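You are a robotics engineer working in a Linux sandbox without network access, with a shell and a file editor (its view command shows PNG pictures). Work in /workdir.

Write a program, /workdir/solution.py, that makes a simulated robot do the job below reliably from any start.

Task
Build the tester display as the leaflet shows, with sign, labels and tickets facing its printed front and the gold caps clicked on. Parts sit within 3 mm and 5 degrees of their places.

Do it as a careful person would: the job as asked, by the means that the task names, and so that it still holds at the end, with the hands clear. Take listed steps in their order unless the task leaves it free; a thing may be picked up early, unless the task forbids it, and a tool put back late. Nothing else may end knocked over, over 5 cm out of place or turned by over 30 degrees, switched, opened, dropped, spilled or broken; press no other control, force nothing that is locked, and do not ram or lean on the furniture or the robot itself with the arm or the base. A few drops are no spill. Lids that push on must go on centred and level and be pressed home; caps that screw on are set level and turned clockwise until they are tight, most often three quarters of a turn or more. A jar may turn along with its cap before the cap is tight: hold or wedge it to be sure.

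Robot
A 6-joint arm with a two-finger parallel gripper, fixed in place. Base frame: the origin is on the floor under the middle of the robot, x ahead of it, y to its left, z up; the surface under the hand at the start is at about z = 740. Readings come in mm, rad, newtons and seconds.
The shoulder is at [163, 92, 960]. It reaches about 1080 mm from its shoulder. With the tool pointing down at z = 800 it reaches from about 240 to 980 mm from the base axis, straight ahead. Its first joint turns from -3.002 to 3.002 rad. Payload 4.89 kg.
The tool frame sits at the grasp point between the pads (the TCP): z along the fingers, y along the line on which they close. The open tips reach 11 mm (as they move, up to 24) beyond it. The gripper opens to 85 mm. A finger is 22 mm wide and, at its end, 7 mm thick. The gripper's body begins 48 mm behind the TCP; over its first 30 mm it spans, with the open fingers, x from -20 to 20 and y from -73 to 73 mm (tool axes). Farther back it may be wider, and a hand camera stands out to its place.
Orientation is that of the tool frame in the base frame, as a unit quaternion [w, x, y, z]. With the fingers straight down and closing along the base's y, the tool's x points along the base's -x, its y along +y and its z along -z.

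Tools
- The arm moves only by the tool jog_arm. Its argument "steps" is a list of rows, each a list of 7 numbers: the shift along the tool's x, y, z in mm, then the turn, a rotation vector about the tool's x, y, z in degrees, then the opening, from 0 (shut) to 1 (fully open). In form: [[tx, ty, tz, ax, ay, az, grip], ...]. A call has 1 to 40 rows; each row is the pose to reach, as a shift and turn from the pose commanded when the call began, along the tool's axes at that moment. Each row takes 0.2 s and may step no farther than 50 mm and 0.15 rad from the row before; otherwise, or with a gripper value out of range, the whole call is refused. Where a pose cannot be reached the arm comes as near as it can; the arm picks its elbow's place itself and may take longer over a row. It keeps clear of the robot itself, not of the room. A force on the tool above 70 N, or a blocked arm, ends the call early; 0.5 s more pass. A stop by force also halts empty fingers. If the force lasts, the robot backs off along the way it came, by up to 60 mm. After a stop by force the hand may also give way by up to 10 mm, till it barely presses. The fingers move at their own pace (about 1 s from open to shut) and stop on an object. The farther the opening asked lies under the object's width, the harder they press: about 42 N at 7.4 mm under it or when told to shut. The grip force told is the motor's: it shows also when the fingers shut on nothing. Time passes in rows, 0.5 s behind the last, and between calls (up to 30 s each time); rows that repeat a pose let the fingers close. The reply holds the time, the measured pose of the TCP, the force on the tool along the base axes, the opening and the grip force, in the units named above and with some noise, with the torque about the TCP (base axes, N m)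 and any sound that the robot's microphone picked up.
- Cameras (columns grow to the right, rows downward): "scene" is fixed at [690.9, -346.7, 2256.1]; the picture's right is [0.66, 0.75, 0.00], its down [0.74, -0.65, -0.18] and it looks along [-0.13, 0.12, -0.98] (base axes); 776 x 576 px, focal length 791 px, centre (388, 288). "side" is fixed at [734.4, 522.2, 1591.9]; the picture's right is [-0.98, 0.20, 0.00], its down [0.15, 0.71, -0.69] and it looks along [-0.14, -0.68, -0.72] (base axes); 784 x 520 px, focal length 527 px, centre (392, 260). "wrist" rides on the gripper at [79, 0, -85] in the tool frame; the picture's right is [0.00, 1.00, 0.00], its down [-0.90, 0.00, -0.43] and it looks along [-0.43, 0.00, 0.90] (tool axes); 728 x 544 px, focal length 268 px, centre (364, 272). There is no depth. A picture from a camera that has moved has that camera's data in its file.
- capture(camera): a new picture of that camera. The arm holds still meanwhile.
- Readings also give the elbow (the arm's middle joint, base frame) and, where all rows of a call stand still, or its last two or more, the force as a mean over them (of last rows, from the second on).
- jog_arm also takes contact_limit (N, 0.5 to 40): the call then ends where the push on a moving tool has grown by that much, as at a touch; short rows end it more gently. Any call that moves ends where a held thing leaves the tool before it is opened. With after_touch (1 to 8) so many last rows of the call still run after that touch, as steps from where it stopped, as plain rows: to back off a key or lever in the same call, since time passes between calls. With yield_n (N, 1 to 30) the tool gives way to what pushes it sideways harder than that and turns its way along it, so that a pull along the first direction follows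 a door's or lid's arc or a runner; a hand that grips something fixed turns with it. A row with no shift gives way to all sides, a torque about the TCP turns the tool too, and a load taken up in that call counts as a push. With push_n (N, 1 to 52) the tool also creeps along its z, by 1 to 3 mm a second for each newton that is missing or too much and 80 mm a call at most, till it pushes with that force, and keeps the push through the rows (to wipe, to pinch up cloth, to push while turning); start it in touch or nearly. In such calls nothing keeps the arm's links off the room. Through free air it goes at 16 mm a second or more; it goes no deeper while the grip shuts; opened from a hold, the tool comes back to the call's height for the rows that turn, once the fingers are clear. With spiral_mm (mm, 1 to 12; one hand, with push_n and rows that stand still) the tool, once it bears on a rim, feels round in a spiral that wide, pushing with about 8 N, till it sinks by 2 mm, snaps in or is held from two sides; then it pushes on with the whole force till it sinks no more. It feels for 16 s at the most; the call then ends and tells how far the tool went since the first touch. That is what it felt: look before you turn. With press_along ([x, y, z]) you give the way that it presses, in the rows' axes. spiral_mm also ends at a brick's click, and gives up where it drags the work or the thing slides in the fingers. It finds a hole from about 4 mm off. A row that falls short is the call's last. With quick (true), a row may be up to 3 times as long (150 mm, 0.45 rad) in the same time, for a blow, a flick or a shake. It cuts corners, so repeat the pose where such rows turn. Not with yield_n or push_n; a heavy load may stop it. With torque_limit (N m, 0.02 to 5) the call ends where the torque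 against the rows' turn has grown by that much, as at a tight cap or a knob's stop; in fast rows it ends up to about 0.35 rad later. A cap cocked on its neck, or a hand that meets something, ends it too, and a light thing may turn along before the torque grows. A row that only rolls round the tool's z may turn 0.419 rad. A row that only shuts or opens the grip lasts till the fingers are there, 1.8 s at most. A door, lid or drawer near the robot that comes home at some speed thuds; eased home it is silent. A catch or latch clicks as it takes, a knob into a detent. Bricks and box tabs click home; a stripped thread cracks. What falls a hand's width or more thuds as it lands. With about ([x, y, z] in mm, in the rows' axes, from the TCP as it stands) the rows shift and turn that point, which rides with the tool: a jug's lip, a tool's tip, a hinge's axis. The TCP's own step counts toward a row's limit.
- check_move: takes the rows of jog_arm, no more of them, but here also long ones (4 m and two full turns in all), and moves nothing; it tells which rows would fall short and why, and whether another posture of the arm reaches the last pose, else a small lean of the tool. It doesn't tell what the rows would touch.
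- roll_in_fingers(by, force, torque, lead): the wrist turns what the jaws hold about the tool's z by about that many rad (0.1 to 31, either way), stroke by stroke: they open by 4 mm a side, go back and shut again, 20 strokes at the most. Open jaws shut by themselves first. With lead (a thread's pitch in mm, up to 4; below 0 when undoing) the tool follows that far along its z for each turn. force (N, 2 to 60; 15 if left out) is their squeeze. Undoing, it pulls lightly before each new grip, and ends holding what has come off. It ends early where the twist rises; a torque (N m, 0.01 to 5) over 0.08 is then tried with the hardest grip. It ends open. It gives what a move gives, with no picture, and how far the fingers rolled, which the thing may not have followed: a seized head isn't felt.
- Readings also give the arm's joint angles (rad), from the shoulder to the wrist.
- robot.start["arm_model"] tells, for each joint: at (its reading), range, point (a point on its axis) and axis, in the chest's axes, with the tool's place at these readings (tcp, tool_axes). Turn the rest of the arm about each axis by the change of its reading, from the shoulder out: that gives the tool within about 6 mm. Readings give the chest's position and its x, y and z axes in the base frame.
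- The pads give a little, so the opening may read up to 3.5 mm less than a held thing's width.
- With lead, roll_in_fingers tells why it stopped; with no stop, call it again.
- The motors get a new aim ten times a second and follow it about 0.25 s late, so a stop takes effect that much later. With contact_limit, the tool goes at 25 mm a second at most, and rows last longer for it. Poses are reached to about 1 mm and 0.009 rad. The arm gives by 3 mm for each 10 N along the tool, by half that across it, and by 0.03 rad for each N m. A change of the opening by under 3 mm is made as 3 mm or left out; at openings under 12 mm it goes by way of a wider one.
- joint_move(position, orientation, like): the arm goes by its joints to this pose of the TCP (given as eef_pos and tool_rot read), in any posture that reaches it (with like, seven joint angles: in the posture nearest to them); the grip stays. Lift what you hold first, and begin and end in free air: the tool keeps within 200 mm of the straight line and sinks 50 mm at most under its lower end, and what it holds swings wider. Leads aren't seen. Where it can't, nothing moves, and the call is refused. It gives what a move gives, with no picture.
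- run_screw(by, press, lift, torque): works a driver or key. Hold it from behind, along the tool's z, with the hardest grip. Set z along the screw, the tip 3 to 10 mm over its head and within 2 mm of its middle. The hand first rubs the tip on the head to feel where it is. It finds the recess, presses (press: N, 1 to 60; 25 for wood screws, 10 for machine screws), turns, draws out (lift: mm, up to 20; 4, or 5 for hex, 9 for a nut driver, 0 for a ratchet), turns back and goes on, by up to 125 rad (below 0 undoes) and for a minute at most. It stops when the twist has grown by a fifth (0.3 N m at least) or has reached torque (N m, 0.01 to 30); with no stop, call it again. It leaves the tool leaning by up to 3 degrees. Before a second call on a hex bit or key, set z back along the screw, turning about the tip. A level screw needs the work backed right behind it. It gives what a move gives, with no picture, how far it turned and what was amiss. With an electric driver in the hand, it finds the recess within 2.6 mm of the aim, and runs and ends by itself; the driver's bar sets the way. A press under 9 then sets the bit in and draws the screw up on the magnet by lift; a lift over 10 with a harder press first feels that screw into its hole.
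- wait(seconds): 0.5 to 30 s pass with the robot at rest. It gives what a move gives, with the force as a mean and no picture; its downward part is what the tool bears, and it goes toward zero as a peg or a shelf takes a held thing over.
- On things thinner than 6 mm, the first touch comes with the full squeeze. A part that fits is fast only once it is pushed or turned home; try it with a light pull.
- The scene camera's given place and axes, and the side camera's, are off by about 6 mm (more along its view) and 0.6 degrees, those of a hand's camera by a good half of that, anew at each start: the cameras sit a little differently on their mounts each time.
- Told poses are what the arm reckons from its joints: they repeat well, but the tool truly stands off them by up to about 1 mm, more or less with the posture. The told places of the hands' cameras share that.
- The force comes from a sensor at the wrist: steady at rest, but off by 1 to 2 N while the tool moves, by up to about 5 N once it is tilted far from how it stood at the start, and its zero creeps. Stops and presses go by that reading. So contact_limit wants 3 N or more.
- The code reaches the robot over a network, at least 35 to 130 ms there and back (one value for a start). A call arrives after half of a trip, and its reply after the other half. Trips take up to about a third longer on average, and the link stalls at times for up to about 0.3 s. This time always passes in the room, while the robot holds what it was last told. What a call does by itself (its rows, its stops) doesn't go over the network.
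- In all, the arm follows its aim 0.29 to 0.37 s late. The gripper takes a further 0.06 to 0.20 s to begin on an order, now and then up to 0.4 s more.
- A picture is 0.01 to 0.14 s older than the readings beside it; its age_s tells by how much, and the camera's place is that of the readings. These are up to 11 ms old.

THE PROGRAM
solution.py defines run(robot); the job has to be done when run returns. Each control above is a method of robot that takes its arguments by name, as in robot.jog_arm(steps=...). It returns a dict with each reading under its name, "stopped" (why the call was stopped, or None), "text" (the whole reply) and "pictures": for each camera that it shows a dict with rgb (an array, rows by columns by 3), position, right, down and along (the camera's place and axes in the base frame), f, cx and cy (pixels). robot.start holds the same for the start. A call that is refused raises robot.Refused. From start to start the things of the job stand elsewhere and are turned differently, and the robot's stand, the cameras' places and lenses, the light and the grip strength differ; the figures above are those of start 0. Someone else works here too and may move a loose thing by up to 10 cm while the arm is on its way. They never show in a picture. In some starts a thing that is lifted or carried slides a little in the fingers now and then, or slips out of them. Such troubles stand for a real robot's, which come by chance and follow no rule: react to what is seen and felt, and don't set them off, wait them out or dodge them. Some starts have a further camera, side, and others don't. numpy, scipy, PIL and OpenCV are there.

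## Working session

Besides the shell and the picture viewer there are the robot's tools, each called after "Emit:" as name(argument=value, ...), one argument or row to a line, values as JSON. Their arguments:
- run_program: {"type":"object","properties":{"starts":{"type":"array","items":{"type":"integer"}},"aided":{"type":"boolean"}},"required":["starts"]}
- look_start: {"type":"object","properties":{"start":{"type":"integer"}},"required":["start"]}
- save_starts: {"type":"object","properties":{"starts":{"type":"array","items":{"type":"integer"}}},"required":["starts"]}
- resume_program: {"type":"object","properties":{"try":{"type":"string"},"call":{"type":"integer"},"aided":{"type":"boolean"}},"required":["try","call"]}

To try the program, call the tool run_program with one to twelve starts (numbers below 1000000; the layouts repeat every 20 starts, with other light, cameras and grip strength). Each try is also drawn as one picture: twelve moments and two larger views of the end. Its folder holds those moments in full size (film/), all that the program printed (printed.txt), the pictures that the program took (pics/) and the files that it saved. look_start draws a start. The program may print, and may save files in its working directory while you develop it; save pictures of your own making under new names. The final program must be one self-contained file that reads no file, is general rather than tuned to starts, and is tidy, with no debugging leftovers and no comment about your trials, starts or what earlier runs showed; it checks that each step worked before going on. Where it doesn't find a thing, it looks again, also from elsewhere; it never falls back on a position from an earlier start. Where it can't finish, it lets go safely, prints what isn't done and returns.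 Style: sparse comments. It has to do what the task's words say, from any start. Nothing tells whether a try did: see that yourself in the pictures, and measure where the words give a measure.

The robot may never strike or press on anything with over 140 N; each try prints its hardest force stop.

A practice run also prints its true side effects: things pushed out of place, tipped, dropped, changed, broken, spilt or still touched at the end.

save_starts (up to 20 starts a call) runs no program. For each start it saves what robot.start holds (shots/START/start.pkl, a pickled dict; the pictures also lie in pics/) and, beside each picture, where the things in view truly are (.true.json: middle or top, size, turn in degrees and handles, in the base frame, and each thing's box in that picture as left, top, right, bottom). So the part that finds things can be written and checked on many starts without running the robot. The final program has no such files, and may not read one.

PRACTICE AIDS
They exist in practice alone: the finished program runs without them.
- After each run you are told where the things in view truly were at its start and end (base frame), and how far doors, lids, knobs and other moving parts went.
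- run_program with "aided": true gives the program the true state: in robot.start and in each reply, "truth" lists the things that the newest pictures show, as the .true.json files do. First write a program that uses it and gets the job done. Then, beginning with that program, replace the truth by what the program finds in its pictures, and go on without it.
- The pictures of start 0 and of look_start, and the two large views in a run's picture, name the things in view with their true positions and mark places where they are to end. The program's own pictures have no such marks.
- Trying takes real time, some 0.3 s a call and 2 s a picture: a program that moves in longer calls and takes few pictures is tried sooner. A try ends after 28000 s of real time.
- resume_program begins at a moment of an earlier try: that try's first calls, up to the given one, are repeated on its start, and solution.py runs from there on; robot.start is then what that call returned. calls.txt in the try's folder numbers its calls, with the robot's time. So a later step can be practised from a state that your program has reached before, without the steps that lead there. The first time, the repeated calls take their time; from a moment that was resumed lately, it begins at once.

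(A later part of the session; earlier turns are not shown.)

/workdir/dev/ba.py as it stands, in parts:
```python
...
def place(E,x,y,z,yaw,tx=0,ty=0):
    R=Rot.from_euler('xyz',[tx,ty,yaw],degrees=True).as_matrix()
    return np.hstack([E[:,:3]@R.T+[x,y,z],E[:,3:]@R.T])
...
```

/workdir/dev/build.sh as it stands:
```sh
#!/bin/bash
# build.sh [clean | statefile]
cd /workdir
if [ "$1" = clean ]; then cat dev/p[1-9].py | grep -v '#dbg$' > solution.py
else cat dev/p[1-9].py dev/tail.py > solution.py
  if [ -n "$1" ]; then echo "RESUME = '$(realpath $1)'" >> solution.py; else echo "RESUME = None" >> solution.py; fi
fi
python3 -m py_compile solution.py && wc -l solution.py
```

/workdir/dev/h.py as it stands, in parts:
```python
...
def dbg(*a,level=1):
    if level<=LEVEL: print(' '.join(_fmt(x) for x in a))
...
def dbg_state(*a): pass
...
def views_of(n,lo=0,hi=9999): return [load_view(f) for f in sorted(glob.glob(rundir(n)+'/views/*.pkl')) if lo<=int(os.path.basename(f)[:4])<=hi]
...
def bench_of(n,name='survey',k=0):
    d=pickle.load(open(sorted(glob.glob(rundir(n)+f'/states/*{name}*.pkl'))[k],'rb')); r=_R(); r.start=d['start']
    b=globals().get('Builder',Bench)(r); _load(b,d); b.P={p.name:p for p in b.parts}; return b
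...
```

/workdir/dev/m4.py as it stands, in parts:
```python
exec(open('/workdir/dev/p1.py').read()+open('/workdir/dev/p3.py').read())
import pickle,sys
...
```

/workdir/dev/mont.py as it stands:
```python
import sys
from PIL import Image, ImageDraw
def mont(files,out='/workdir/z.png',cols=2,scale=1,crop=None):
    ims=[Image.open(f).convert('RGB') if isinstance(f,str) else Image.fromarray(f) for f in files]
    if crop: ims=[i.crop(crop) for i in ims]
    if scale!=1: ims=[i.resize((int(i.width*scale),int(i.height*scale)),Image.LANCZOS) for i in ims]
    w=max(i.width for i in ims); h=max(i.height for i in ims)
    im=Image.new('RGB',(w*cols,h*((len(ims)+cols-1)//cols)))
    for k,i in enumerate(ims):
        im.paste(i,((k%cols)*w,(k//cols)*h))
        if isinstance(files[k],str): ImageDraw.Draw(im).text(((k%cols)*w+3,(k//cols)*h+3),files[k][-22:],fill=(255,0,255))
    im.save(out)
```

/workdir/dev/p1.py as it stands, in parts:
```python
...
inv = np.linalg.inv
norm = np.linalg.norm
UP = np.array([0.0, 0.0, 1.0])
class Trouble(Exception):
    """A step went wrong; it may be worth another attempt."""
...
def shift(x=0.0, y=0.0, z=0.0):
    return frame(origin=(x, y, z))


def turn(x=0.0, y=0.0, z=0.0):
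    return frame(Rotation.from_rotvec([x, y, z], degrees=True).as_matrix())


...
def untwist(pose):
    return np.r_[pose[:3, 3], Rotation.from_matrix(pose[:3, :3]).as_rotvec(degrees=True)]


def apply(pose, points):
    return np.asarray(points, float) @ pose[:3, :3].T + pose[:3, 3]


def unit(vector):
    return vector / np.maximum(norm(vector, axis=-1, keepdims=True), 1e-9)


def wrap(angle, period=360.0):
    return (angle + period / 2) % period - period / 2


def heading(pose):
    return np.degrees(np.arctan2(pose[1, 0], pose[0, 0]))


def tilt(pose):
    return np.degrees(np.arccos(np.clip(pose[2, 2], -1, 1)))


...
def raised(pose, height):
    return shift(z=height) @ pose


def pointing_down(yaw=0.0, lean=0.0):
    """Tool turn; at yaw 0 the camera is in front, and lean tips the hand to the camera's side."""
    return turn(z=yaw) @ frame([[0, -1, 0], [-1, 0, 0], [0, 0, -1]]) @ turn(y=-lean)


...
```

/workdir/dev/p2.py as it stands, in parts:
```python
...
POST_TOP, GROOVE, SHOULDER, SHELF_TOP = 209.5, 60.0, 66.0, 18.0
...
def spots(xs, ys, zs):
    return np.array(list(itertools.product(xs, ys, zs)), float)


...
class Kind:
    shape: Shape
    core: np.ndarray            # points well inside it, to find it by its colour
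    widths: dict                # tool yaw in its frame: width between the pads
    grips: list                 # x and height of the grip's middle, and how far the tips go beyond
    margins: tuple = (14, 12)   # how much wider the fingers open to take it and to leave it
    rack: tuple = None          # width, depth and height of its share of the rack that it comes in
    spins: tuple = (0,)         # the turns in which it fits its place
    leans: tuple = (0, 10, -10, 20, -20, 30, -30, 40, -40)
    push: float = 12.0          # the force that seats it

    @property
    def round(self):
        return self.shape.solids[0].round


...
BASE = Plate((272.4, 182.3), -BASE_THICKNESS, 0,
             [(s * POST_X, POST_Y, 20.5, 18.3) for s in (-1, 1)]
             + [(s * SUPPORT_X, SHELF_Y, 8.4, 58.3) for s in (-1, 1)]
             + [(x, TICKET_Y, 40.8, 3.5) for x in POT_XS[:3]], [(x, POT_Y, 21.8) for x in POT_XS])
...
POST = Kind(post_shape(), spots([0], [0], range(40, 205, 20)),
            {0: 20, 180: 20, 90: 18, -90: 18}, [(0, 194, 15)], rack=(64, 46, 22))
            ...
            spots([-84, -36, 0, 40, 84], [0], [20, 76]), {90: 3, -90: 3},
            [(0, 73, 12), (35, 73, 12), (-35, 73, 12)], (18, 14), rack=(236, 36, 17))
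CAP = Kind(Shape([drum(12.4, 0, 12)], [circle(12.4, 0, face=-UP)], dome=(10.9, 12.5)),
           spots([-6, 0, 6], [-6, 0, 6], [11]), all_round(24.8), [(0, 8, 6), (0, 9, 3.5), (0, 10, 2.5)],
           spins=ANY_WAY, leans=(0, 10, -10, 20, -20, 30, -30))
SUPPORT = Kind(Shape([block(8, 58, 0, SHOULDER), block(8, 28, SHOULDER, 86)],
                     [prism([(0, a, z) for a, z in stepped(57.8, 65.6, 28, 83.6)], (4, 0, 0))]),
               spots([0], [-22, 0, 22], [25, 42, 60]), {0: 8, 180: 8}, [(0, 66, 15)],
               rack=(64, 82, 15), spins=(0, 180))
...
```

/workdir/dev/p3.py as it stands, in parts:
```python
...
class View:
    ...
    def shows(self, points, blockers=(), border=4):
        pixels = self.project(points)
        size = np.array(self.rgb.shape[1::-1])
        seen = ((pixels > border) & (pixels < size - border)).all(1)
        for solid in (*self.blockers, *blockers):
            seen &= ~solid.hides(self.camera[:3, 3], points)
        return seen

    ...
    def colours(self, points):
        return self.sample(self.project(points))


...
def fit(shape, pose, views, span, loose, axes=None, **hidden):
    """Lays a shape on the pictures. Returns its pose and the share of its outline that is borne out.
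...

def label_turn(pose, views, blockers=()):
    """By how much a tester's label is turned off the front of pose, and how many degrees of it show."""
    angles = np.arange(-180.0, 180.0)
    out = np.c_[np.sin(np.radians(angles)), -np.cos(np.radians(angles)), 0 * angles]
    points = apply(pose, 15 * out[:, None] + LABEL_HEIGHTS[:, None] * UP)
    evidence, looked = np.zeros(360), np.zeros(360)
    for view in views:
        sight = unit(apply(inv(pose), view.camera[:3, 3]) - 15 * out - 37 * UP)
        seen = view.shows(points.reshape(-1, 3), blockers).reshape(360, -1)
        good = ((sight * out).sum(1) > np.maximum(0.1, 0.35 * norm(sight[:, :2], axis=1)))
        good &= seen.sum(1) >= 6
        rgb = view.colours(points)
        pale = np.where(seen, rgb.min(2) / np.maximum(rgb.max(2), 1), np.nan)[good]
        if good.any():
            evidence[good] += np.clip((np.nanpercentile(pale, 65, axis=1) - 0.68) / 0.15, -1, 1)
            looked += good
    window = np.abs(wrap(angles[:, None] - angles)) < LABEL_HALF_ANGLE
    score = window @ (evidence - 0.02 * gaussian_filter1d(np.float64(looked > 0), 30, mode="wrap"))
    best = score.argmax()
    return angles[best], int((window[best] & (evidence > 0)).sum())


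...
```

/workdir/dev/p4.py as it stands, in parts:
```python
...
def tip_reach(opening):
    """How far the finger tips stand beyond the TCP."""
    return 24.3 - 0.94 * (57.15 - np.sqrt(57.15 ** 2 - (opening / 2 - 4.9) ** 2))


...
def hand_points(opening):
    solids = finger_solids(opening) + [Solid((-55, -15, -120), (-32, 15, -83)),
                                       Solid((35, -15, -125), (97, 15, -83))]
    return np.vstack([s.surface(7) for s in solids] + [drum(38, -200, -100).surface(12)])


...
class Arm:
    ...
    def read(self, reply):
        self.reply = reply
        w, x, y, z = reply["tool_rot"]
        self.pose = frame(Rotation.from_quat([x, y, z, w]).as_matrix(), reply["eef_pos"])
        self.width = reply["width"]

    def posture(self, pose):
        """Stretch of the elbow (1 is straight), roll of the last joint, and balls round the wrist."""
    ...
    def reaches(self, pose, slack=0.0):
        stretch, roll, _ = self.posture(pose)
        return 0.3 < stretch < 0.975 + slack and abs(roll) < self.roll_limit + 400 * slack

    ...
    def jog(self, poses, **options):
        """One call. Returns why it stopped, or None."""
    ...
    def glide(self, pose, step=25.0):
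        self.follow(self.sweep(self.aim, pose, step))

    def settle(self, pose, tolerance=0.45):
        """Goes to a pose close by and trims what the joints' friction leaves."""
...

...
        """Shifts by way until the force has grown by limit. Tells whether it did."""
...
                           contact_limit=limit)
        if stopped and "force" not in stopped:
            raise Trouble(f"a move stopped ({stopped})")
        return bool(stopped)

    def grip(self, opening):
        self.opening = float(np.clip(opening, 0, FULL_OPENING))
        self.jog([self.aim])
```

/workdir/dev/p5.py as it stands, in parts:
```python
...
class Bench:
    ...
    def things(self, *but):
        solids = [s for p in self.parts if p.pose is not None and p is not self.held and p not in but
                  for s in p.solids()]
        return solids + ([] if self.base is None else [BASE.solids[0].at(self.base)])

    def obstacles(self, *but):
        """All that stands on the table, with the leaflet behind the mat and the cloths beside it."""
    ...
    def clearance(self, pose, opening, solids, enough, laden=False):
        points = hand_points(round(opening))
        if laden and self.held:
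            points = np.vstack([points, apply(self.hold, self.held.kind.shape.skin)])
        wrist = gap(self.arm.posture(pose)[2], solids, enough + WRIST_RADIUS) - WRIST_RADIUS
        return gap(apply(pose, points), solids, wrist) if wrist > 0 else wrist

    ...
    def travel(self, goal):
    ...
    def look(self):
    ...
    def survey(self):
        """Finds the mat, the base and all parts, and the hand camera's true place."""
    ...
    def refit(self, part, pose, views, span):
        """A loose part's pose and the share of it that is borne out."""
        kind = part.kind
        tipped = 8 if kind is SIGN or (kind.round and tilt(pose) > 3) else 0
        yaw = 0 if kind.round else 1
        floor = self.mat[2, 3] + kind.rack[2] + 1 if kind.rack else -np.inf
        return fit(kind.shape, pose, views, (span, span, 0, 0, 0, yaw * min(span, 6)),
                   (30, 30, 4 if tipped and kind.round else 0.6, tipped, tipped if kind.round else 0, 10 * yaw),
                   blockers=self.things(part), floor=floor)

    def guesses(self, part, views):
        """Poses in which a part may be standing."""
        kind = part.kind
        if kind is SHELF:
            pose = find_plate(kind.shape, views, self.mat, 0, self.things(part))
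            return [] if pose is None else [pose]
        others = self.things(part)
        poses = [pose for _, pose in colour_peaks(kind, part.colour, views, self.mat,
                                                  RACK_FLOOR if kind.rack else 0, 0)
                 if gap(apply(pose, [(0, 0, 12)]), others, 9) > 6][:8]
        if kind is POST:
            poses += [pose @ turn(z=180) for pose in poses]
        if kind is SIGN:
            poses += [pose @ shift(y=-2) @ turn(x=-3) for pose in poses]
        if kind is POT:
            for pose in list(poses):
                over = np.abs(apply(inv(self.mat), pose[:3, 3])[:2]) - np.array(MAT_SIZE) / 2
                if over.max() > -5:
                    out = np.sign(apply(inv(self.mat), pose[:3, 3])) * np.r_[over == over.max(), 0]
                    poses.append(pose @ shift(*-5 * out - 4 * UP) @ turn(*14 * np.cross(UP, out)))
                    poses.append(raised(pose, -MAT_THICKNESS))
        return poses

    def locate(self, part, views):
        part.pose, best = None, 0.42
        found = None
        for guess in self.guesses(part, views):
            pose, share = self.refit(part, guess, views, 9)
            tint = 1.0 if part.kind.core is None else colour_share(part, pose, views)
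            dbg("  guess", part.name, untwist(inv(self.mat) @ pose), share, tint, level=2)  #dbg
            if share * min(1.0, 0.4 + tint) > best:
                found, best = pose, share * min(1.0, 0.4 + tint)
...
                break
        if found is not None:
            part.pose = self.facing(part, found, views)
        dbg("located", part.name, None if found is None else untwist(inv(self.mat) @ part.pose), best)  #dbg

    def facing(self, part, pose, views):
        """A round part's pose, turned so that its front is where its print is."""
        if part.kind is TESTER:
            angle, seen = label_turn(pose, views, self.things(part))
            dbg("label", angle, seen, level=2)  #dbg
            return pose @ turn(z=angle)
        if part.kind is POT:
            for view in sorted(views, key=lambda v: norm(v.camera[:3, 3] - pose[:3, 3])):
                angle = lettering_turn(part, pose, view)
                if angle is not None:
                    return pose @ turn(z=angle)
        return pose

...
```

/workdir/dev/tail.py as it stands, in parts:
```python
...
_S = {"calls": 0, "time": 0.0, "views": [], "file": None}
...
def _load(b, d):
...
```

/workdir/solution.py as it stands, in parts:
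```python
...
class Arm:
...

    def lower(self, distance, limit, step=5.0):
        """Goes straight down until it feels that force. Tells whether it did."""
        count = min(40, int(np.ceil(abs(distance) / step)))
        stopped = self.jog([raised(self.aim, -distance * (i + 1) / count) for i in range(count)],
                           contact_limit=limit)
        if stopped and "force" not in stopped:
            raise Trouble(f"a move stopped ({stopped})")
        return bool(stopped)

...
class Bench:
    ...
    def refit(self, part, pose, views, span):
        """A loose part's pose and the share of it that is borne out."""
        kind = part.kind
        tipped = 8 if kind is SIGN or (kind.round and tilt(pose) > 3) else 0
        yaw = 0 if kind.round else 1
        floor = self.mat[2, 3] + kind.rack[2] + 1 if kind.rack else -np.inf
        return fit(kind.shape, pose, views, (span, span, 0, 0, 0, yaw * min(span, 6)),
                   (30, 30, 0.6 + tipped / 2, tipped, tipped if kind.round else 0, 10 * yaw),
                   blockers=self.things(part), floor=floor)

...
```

```bash
cd /workdir; cat > dev/p6.py <<'E'
# ---------------------------------------------------------------- building

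SEARCH = [(0, 0)] + [(r * np.cos(a), r * np.sin(a)) for r, n in ((0.8, 6), (1.6, 10), (2.5, 12))
                     for a in np.arange(n) * 2 * np.pi / n]


@dataclass
class Grasp:
    tool: np.ndarray    # the tool in the part's frame
    width: float
    rise: float         # the way up that takes the finger tips over the part
    spin: float = 0.0


def way_out(pose):
    return pose[:3, 2] if tilt(pose) < 30 else UP


class Builder(Bench):
    """Takes the parts one by one and seats them."""

    def target(self, part):
        """Where a part belongs, going by the parts that take it."""
        if not part.hosts:
            return self.base @ part.place
        seats = np.tile(part.place[:3, 3] + part.depth * UP, (len(part.hosts), 1))
        if len(seats) == 2:
            seats[:, 0] = [host.place[0, 3] for host in part.hosts]
        moved = np.array([apply(inv(self.base) @ host.pose @ inv(host.place), seat)
                          for host, seat in zip(part.hosts, seats)])
        across = moved[-1] - moved[0]
        return (self.base @ shift(*(moved - seats).mean(0)) @ part.place
                @ turn(z=np.degrees(np.arctan2(across[1], across[0]))))

    def awkwardness(self, pose, grasp, margin, rise, solids):
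        """How tight it is for the hand to come and go at a part in this pose; inf if it can't."""
        tool = pose @ grasp.tool
        stations = [shift(*h * way_out(pose)) @ tool for h in np.linspace(0, rise, 2 + int(rise / 22))]
        if not all(map(self.arm.reaches, (stations[0], stations[-1]))):
            return np.inf
        if apply(tool, hand_points(round(grasp.width)))[:, 2].min() < self.mat[2, 3] + 1.2:
            return np.inf
        room = 9.0
        for station in stations:
            room = self.clearance(station, grasp.width + margin, solids, room)
            if room < 1.2:
                return np.inf
        stretch = self.arm.posture(stations[-1])[0]
        return 30 / room - 30 / 9 + 150 * max(0, stretch - 0.95)

    def plan(self, part, target, depth, spins):
        """The handiest grasp that is clear both where the part stands and at the target, or None."""
        kind = part.kind
        solids = self.obstacles(part)
        best, lowest = None, np.inf
        options = sorted((abs(lean) / 8 + (lean < 0) / 2 + index / 2, lean, grip)
                         for lean in kind.leans for index, grip in enumerate(kind.grips))
        for cost, lean, (x, height, inset) in options:
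            if cost >= lowest:
                break
            rise = kind.shape.height - height + inset + 14

            def grasp_at(yaw):
                width = kind.widths.get(yaw) or kind.widths[180]
                return Grasp(shift(x, 0, height) @ pointing_down(yaw, lean)
                             @ shift(z=inset - tip_reach(width)), width, rise)

            @functools.lru_cache(None)
            def leaving(yaw, spin):
                return self.awkwardness(target @ turn(z=spin), grasp_at(yaw), kind.margins[1],
                                        max(rise, depth + 18), solids)

            for yaw in sorted(kind.widths, key=abs):
                ends = [(leaving(wrap(yaw + spin), 0) + abs(wrap(yaw + spin)) / 90 if kind.round
                         else leaving(yaw, spin), spin) for spin in spins]
                total, spin = min(ends)
                total += cost + abs(wrap(heading(part.pose) - heading(target) - spin)) / 200
                if total < lowest:
                    total += self.awkwardness(part.pose, grasp_at(yaw), kind.margins[0], rise, solids)
                    if total < lowest:
                        best, lowest = grasp_at(yaw), total
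                        best.spin = spin
                        note = (yaw, lean, x, spin)  #dbg
        dbg("plan", part.name, best and note, lowest)  #dbg
        return best

    def approach(self, part, target, depth, spins):
        """Brings the hand over a part and makes sure of where that stands."""
        arm = self.arm
        for _ in range(4):
            grasp = self.plan(part, target, depth, spins)
            if grasp is None:
                return None
            if abs(arm.opening - grasp.width - part.kind.margins[0]) > 3:
                arm.grip(grasp.width + part.kind.margins[0])
            self.travel(shift(*grasp.rise * way_out(part.pose)) @ part.pose @ grasp.tool)
            view, before = self.look(), part.pose
            pose, share = self.refit(part, part.pose, [view], 5)
            dbg("hover", untwist(inv(before) @ pose), share)  #dbg
            if share < 0.5:
                raise Trouble(f"the {part.name} isn't where it was")
            part.pose = self.facing(part, pose, [view])
            change = untwist(inv(before) @ part.pose)
            dbg("facing", change)  #dbg
            if norm(change[:3]) < 4 and norm(change[3:]) < 7:
                return grasp
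        raise Trouble(f"the {part.name} doesn't stand still")

    def take(self, part, grasp):
        arm, out = self.arm, way_out(part.pose)
        tool = part.pose @ grasp.tool
        arm.settle(shift(*(grasp.rise - 8) * out) @ tool)
        if arm.advance(tool, 6):
            arm.glide(shift(*grasp.rise * out) @ tool)
            raise Trouble(f"the fingers met something at the {part.name}")
        arm.settle(tool)
        arm.grip(max(0, grasp.width - 10))
        dbg("gripped", arm.width, arm.reply["force"], untwist(inv(tool) @ arm.pose))  #dbg
        if not -4.5 < arm.width - grasp.width < 2.5:
            arm.grip(grasp.width + part.kind.margins[0])
            arm.glide(shift(*grasp.rise * out) @ tool)
            raise Trouble(f"the fingers missed the {part.name}")
        self.held, self.hold = part, inv(grasp.tool)
        self.hold[[0, 2], 3] = (inv(arm.pose) @ part.pose)[[0, 2], 3]
        arm.glide(shift(*(max(grasp.rise, 36)) * out) @ tool, 10)

    def inspect(self, part):
        """Looks at how the part sits in the fingers, and at its place."""
        view = self.look()
        pads = view.tool @ shift(z=tip_reach(self.arm.width) - 10)
        pose, share = fit(part.kind.shape, view.tool @ self.hold, [view], (4, 0, 6, 0, 3, 0),
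                          (2, 0.3, 2, 0.4, 1.5, 0.4), axes=pads)
        dbg("in hand", untwist(inv(pads) @ pose @ inv(view.tool @ self.hold) @ pads), share)  #dbg
        turned = self.facing(part, pose, [view])
        dbg("in hand facing", untwist(inv(pose) @ turned)[5])  #dbg
        self.hold = inv(view.tool) @ turned
        part.pose = turned
        hiding = self.things() + part.solids()
        base, share = fit(BASE, self.base, [view], (3, 3, 0, 0, 0, 0.5), (5, 5, 1, 0, 0, 1),
                          blockers=[s for s in hiding if s.half[0] < BASE.size[0] / 2 - 0.5])
        dbg("base", untwist(inv(self.base) @ base), share)  #dbg
        if share > 0.6:
            for other in self.parts:
                if other.done:
                    other.pose = base @ inv(self.base) @ other.pose
            self.base = base
        for host in part.hosts:
            pose, share = self.seen_in_place(host, [view], part.solids())
            dbg("host", host.name, untwist(inv(self.base @ host.place) @ pose), share)  #dbg
            if share > 0.5:
                host.pose = pose

    def seen_in_place(self, part, views, blockers=()):
        tipping = 1.5 if part.kind in (POST, SUPPORT) else 0.3
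        return fit(part.kind.shape, part.pose, views, (1, 1, 0, tipping, tipping, 0),
                   (0.4, 0.4, 0.6, tipping, tipping, 0.5), blockers=self.things(part) + list(blockers))

    def seat(self, part, target, depth):
        arm = self.arm
        for dx, dy in SEARCH:
            seated = target @ shift(dx, dy) @ inv(self.hold)
            arm.settle(raised(seated, depth + 3))
            touched = arm.advance(raised(seated, -14), 4)
            short = arm.pose[2, 3] - seated[2, 3]
            dbg("descent", (dx, dy), touched, short, arm.reply["force"], arm.reply["moment"], arm.reply.get("sound"), untwist(inv(seated) @ arm.pose))  #dbg
            if short < depth - 3:
                break
            arm.glide(raised(arm.aim, 3))
        else:
            raise Trouble(f"the {part.name} doesn't go in")
        for limit in (8, 20) + ((35,) if part.kind is CAP else ()):
            aim = arm.aim
            touched = arm.advance(raised(arm.aim, -20), limit, 2)
            dbg("push", limit, touched, arm.pose[2, 3] - seated[2, 3], arm.reply["force"], arm.reply["text"][-200:].replace("\n", "|") if "ound" in arm.reply["text"] else "")  #dbg
        arm.glide(raised(arm.aim, arm.reply["force"][2] * 0.28))
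        dbg("eased", arm.pose[2, 3] - seated[2, 3], arm.reply["force"])  #dbg

    def let_go(self, grasp):
        arm, part = self.arm, self.held
        part.pose = arm.pose @ self.hold
        self.held = None
        arm.grip(grasp.width + part.kind.margins[1])
        arm.glide(raised(arm.aim, grasp.rise), 10)

    def install(self, part):
        grasp = self.approach(part, self.target(part), part.depth, part.kind.spins)
        if grasp is None:
            raise Trouble(f"no grasp for the {part.name}")
        self.take(part, grasp)
        spin = turn(z=grasp.spin)
        self.travel(raised(self.target(part) @ spin @ inv(self.hold), part.depth + 18))
        self.inspect(part)
        dbg_state(self, "inspected " + part.name)  #dbg
        self.seat(part, self.target(part) @ spin, part.depth)
        self.let_go(grasp)
        part.pose, part.done = part.pose @ inv(spin), True
        dbg("left", untwist(inv(self.base @ part.place) @ part.pose))  #dbg
        pose, share = self.seen_in_place(part, [self.look()])
        dbg("seen", untwist(inv(self.base @ part.place) @ pose), share)  #dbg
        self.arm.jog([self.arm.aim])  #dbg


def run(robot):
    builder = Builder(robot)
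    if "resume" in _S: _load(builder, _S["resume"])  #dbg
    else:  #dbg
     builder.survey()
    builder.arm.jog([builder.arm.aim])  #dbg
    for part in builder.parts:
        if not part.done:
            dbg_state(builder, "before " + part.name)  #dbg
            builder.install(part)
E
python3 - <<'E'
s=open('/workdir/dev/p4.py').read()
a=s.index("    def lower(self"); b=s.index("    def grip(self")
s=s[:a]+'''    def advance(self, pose, limit, step=5.0):
        """Goes straight to a pose until the force has grown by limit. Tells whether it did."""
        way = pose[:3, 3] - self.aim[:3, 3]
        way = way * (way @ unit(pose[:3, 3] - self.pose[:3, 3]) > 0)
        count = int(np.clip(np.ceil(norm(way) / step), 1, 40))
        stopped = self.jog([shift(*way * (i + 1) / count) @ self.aim for i in range(count)],
                           contact_limit=limit)
        if stopped and "force" not in stopped:
            raise Trouble(f"a move stopped ({stopped})")
        return bool(stopped)

'''+s[b:]
s=s.replace('''        way = pose[:3, 3] - self.aim[:3, 3]
        way = way * (way @ unit(pose[:3, 3] - self.pose[:3, 3]) > 0)
        count = int(np.clip(np.ceil(norm(way) / step), 1, 40))''','''        count = int(np.clip(np.ceil(norm(way) / step), 1, 40))''').replace('''def advance(self, pose, limit, step=5.0):
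        """Goes straight to a pose until the force''','''def advance(self, way, limit, step=5.0):
        """Shifts by way until the force''')
open('/workdir/dev/p4.py','w').write(s)
s=open('/workdir/dev/p6.py').read()
s=s.replace("if arm.advance(tool, 6):","if arm.advance(-(grasp.rise - 8) * out, 6):").replace("arm.advance(raised(seated, -14), 4)","arm.advance(-(depth + 17) * UP, 4)").replace("arm.advance(raised(arm.aim, -20), limit, 2)","arm.advance(-20 * UP, limit, 2)")
open('/workdir/dev/p6.py','w').write(s)
s=open('/workdir/dev/p5.py').read()
s=s.replace("(30, 30, 0.6 + tipped / 2, tipped,","(30, 30, 4 if tipped and kind.round else 0.6, tipped,")
s=s.replace('''                found, best = pose, share * min(1.0, 0.4 + tint)
''','''                found, best = pose, share * min(1.0, 0.4 + tint)
            if best > 0.85 and part.kind is not POST:
                break
''')
open('/workdir/dev/p5.py','w').write(s)
E
cat > dev/t4.py <<'E'
exec(open('dev/h.py').read())
for s in sys.argv[1:]:
    b=bench_of(s)
    for p in b.parts:
        t=time.time(); g=b.plan(p,b.target(p),p.depth,p.kind.spins)
        p.pose=b.base@p.place; p.done=True
E
time python3 dev/t4.py 9/0 9/6 9/4
```

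```text
plan left post [0 0 0 0] 0.00
plan right post [90 0 0 0] 0.90
plan sign [90 0 0 0] 0.00
plan left cap [80 0 0 0] 0.96
plan right cap [80 0 0 0] 0.96
plan left support [0 20 0 0] 2.50
plan right support [0 20 0 0] 2.50
plan shelf [0 9 0 0] 1.13
plan pink tester [30 10 0 0] 1.61
plan teal tester [0 10 0 0] 2.61
plan orange tester [30 10 0 0] 1.66
plan purple tester [30 10 0 0] 1.63
plan green pot [0 10 0 0] 2.08
plan blue pot None inf
plan brown pot [0 10 0 0] 4.60
plan steel cup [0 10 0 0] 3.29
plan green ticket [90 20 17 0] 18.22
plan blue ticket [90 20 17 0] 18.34
plan brown ticket [90 20 17 0] 18.10
plan left post [0 30 0 0] 3.75
plan right post None inf
plan sign None inf
plan left cap [70 20 0 0] 4.23
plan right cap [80 0 0 0] 0.96
plan left support [0 20 0 0] 2.50
plan right support [0 20 0 0] 2.50
plan shelf [0 9 0 0] 1.13
plan pink tester [30 10 0 0] 1.61
plan teal tester [30 10 0 0] 2.14
plan orange tester [30 10 0 0] 1.66
plan purple tester [30 10 0 0] 1.62
plan green pot [0 10 0 0] 1.71
plan blue pot [0 10 0 0] 4.57
plan brown pot [20 10 0 0] 4.88
plan steel cup [0 10 0 0] 3.29
plan green ticket [90 20 17 0] 18.20
plan blue ticket [90 20 17 0] 18.53
plan brown ticket [90 20 17 0] 18.27
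plan left post [0 20 0 0] 2.50
plan right post [90 30 0 0] 8.17
plan sign [90 40 0 0] 10.66
plan left cap [70 20 0 0] 4.23
plan right cap [70 10 0 0] 2.60
plan left support [0 20 0 0] 2.50
plan right support [0 20 0 0] 2.50
plan shelf [180 9 0 180] 1.15
plan pink tester [-10 10 0 0] 1.62
plan teal tester [30 10 0 0] 1.75
plan orange tester [30 10 0 0] 1.67
plan purple tester [30 10 0 0] 1.62
plan green pot [0 10 0 0] 1.29
plan blue pot None inf
plan brown pot [0 10 0 0] 3.88
plan steel cup [0 10 0 0] 3.29
plan green ticket [90 20 17 0] 18.10
plan blue ticket [90 20 17 0] 18.26
plan brown ticket [90 20 17 0] 18.18
real	0m20.449s
user	0m20.225s
sys	0m0.075s
```

```bash
cd /workdir; cat > dev/t5.py <<'E'
exec(open('dev/h.py').read())
b=bench_of(sys.argv[1])
for p in b.parts:
    if p.name in sys.argv[2:]:
        k=p.kind; T=b.target(p); S=b.obstacles(p); print(p.name,untwist(inv(b.mat)@p.pose))
        for x,h,ins in k.grips[:3]:
          for yaw in (k.widths if not k.round else range(-40,41,20)):
            for lean in k.leans:
                w=k.widths[yaw]; rise=k.shape.height-h+ins+14
                t=shift(x,0,h)@pointing_down(yaw,lean)@shift(z=ins-tip_reach(w)); o=[]
                for P,r,m in ((p.pose,rise,k.margins[0]),(T,max(rise,p.depth+18),k.margins[1])):
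                    st,roll,_=b.arm.posture(raised(P@t,r)); o+=[st,roll,min(b.clearance(shift(*hh*way_out(P))@P@t,w+m,S,20) for hh in (0,r/2,r))]
                if max(o[0],o[3])<1.0: print(x,yaw,lean,'pick %.3f %.0f %.1f   place %.3f %.0f %.1f'%tuple(o))
    p.pose=b.base@p.place; p.done=True
E
python3 dev/t5.py 9/6 'right post' sign; python3 dev/t5.py 9/0 'blue pot' | awk '$3>=0 && $3<=30'; python3 dev/t5.py 9/0 'green ticket' | awk '$2==90'
```

```text
right post [-400.53    8.67    4.16    0.     -0.      0.42]
0 90 30 pick 0.993 -53 20.0   place 0.977 106 20.0
0 90 40 pick 0.958 -52 20.0   place 0.990 111 20.0
0 -90 -30 pick 0.993 127 20.0   place 0.977 -74 20.0
0 -90 -40 pick 0.958 128 20.0   place 0.990 -69 20.0
sign [-305.53  128.68    2.33   -2.89   -0.     -0.  ]
0 90 40 pick 0.992 -62 1.1   place 0.920 -88 20.0
0 -90 -40 pick 0.992 118 1.1   place 0.920 92 20.0
35 90 30 pick 0.997 -65 -5.0   place 0.933 -88 20.0
35 90 40 pick 0.971 -65 -8.3   place 0.915 -91 20.0
35 -90 -30 pick 0.997 115 20.0   place 0.933 92 20.0
35 -90 -40 pick 0.971 115 -3.3   place 0.915 89 20.0
0 -40 0 pick 0.808 166 -34.1   place 0.591 52 -8.5
0 -40 10 pick 0.867 168 -53.8   place 0.567 56 -6.6
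0 -40 20 pick 0.924 170 -37.8   place 0.547 58 -2.6
0 -40 30 pick 0.978 172 -85.1   place 0.531 60 2.4
0 -20 0 pick 0.808 146 -33.9   place 0.591 32 -7.9
0 -20 10 pick 0.861 149 -53.3   place 0.550 34 4.7
0 -20 20 pick 0.913 152 -36.0   place 0.514 36 3.5
0 -20 30 pick 0.963 156 -82.4   place 0.484 37 3.0
0 0 0 pick 0.808 126 -25.7   place 0.591 12 -7.6
0 0 10 pick 0.849 129 -43.1   place 0.538 13 5.1
0 0 20 pick 0.889 134 -23.6   place 0.490 14 5.0
0 0 30 pick 0.929 138 -64.2   place 0.449 14 5.0
0 20 0 pick 0.808 106 -12.0   place 0.591 -8 -3.9
0 20 10 pick 0.832 109 -21.0   place 0.533 -8 5.1
0 20 20 pick 0.856 114 -29.5   place 0.478 -9 5.3
0 20 30 pick 0.880 119 -32.6   place 0.430 -9 5.5
0 40 0 pick 0.808 86 -18.1   place 0.591 -28 -8.5
0 40 10 pick 0.812 89 -21.7   place 0.535 -30 -6.6
0 40 20 pick 0.817 92 -25.4   place 0.481 -31 -2.6
0 40 30 pick 0.821 96 -29.3   place 0.432 -32 2.4
0 90 0 pick 0.345 -123 12.2   place 0.590 -71 -0.3
0 90 10 pick 0.364 -129 10.3   place 0.559 -75 -0.5
0 90 -10 pick 0.331 -117 10.3   place 0.622 -66 -0.5
0 90 20 pick 0.387 -135 8.7   place 0.531 -79 -0.5
0 90 -20 pick 0.323 -111 8.7   place 0.656 -61 -0.5
14 90 0 pick 0.349 -125 12.2   place 0.581 -72 0.4
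14 90 10 pick 0.370 -131 10.3   place 0.551 -76 0.4
14 90 -10 pick 0.333 -119 10.3   place 0.612 -67 0.1
14 90 20 pick 0.395 -137 8.7   place 0.524 -81 0.6
14 90 -20 pick 0.323 -114 8.7   place 0.645 -62 -0.1
-14 90 0 pick 0.341 -121 12.2   place 0.599 -69 0.4
-14 90 10 pick 0.358 -128 10.3   place 0.567 -73 0.1
-14 90 -10 pick 0.329 -115 10.3   place 0.633 -65 0.4
-14 90 20 pick 0.380 -134 8.7   place 0.538 -77 -0.1
-14 90 -20 pick 0.323 -109 8.7   place 0.667 -60 0.6
```

```bash
cd /workdir; python3 - <<'E'
s=open('dev/p2.py').read()
s=s.replace("leans: tuple = (0, 10, -10, 20, -20, 30, -30, 40, -40)","leans: tuple = (0, 10, -10, 15, 20, -20, 25, -25, 30, -30, 35, -35, 40, -40)")
s=s.replace("[(0, 73, 12), (35, 73, 12), (-35, 73, 12)]","[(x, 73, 12) for x in (0, 15, -15, 30, -30)]")
open('dev/p2.py','w').write(s)
s=open('dev/p4.py').read()
s=s.replace("return 0.3 < stretch < 0.975 + slack and","return 0.24 - slack < stretch < 0.988 + slack / 2 and")
open('dev/p4.py','w').write(s)
s=open('dev/p3.py').read()
s=s.replace('''def label_turn(''','''def groove_side(pose, views, blockers=()):
    """Above zero if the post's groove shows on its right, below if on its left."""
    total = 0.0
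    for view, side in itertools.product(views, (-1, 1)):
        points = apply(pose, spots([10 * side], (-6, 0, 6), POST_TOP - np.arange(10, GROOVE - 8, 3)))
        sight = unit(apply(inv(pose), view.camera[:3, 3]) - (10 * side, 0, POST_TOP - GROOVE / 2))
        if side * sight[0] > 0.3 and view.shows(points, blockers).all():
            one, middle, other = view.colours(points).reshape(3, -1).mean(1)
            total += side * np.log((one + other + 2) / (2 * middle + 2))
    return total


def label_turn(''')
open('dev/p3.py','w').write(s)
s=open('dev/p5.py').read()
s=s.replace('''        if kind is POST:
            poses += [pose @ turn(z=180) for pose in poses]
''','').replace("if best > 0.85 and part.kind is not POST:","if best > 0.85:")
s=s.replace('''        """A round part's pose, turned so that its front is where its print is."""
''','''        """A part's pose, turned as its groove or its print shows."""
        if part.kind is POST:
            dbg("groove", groove_side(pose, views, self.things(part)))  #dbg
            return pose @ turn(z=180 * (groove_side(pose, views, self.things(part)) < -0.2))
''')
open('dev/p5.py','w').write(s)
E
cat > dev/t3.py <<'E'
exec(open('dev/h.py').read())
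for s in (0,6,4):
    b=bench_of(f'9/{s}'); V=views_of(f'9/{s}')
    for v in V: v.camera=v.told@b.error
    for p in b.parts[:2]: print(s,heading(p.pose),[round(float(groove_side(p.pose,[v],b.things(p))),2) for v in V])
E
python3 dev/t3.py; python3 dev/t4.py 9/6 | head -3; dev/build.sh
```

```text
0 -135.16227309850294 [0.0, 0.0, 1.65, 0.0, 0.0, 1.37, 0.0, 0.0, 0.0, 0.0, 0.0, 0.0, 0.0, 0.0]
0 -134.69022308632142 [0.0, 0.0, 0.0, 0.0, 0.0, 1.3, 0.0, 0.0, 0.0, 0.0, 0.0, 0.0, 0.0, 0.0]
6 -135.49937392843682 [0.0, 2.02, 0.0, 0.0, 0.0, 1.42, 0.0, 0.0, 0.0, 0.0, 0.0, 0.0, 0.0, 0.0]
6 -134.6156847655432 [0.0, 1.53, 0.0, 0.0, 0.0, 1.57, 0.6, 0.0, 0.0, 0.0, 0.0, 0.0, 0.0, 0.0]
4 -135.3308737168014 [0.0, 0.0, 2.0, 0.0, 0.0, 1.84, 0.0, 0.0, 0.0, 0.0, 0.0, 0.0, 0.0]
4 -135.00274091673344 [0.0, 0.0, 1.71, 0.0, 0.0, 1.66, 0.0, 0.0, 0.0, 0.0, 0.0, 0.0, 0.0]
plan left post [0 30 0 0] 3.75
plan right post [90 35 0 0] 14.07
plan sign None inf
1400 solution.py
```

Emit:
run_program(
  starts=[0],
  aided=true,
)

```text
start 0: the program ran to its end; ended at 544 s after 345 calls; force stops 0; side effects: tester teal is still touched; picture: runs/010_start0/film.png
truly, at the start (base frame, mm): shelf support middle [786.0, 143.0, 796.0], turned -135.0 degrees; grooved post middle [853.0, 76.0, 862.0], turned -135.0 degrees; shelf support middle [744.0, 100.0, 796.0], turned -135.0 degrees; grooved post middle [811.0, 33.0, 862.0], turned -135.0 degrees; display shelf middle [491.0, -184.0, 758.0], turned -134.0 degrees; header sign middle [873.0, -78.0, 797.0], turned -135.0 degrees; pink tester middle [419.0, -522.0, 793.0], turned -127.0 degrees; teal tester middle [511.0, -430.0, 793.0], turned -147.0 degrees; orange tester middle [373.0, -568.0, 793.0], turned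 -120.0 degrees; purple tester middle [465.0, -476.0, 793.0], turned -141.0 degrees; green cream pot middle [299.0, -414.0, 767.0], turned 32.0 degrees; green name ticket middle [267.0, -327.0, 767.0], turned -135.0 degrees; blue cream pot middle [444.0, -594.0, 762.0], turned 81.0 degrees; blue name ticket middle [214.0, -380.0, 767.0], turned -135.0 degrees; brown cream pot middle [359.0, -474.0, 767.0], turned 76.0 degrees; brown name ticket middle [320.0, -274.0, 767.0], turned -135.0 degrees
truly, at the end (base frame, mm): shelf support middle [716.0, -179.0, 800.0], turned -135.0 degrees; grooved post middle [588.0, -377.0, 867.0], turned 45.0 degrees; shelf support middle [549.0, -345.0, 800.0], turned -135.0 degrees; grooved post middle [743.0, -221.0, 866.0], turned -135.0 degrees; display shelf middle [632.0, -262.0, 832.0], turned -135.0 degrees; header sign middle [666.0, -303.0, 876.0], turned -135.0 degrees; pink tester middle [690.0, -206.0, 873.0], turned -133.0 degrees; teal tester middle [510.0, -430.0, 805.0], turned -148.0 degrees; orange tester middle [373.0, -568.0, 793.0], turned -120.0 degrees; purple tester middle [465.0, -476.0, 793.0], turned -141.0 degrees; green cream pot middle [299.0, -414.0, 767.0], turned 32.0 degrees; green name ticket middle [267.0, -327.0, 767.0], turned -135.0 degrees; blue cream pot middle [445.0, -595.0, 762.0], turned 80.0 degrees; blue name ticket middle [214.0, -380.0, 767.0], turned -135.0 degrees; brown cream pot middle [359.0, -474.0, 767.0], turned 76.0 degrees; brown name ticket middle [320.0, -274.0, 767.0], turned -135.0 degrees
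ine 1287, in install
    self.take(part, grasp)
    ~~~~~~~~~^^^^^^^^^^^^^
  File "solution.py", line 1223, in take
    arm.glide(shift(*(max(grasp.rise, 36)) * out) @ tool, 10)
    ~~~~~~~~~^^^^^^^^^^^^^^^^^^^^^^^^^^^^^^^^^^^^^^^^^^^^^^^^
  File "solution.py", line 823, in glide
    self.follow(self.sweep(self.aim, pose, step))
    ~~~~~~~~~~~^^^^^^^^^^^^^^^^^^^^^^^^^^^^^^^^^^
  File "solution.py", line 817, in follow
    raise Trouble(f"a move stopped ({stopped})")
<run_path>.Trouble: a move stopped (stopped in row 7: the held thing left the tool; the commanded pose is now the measured one)
```

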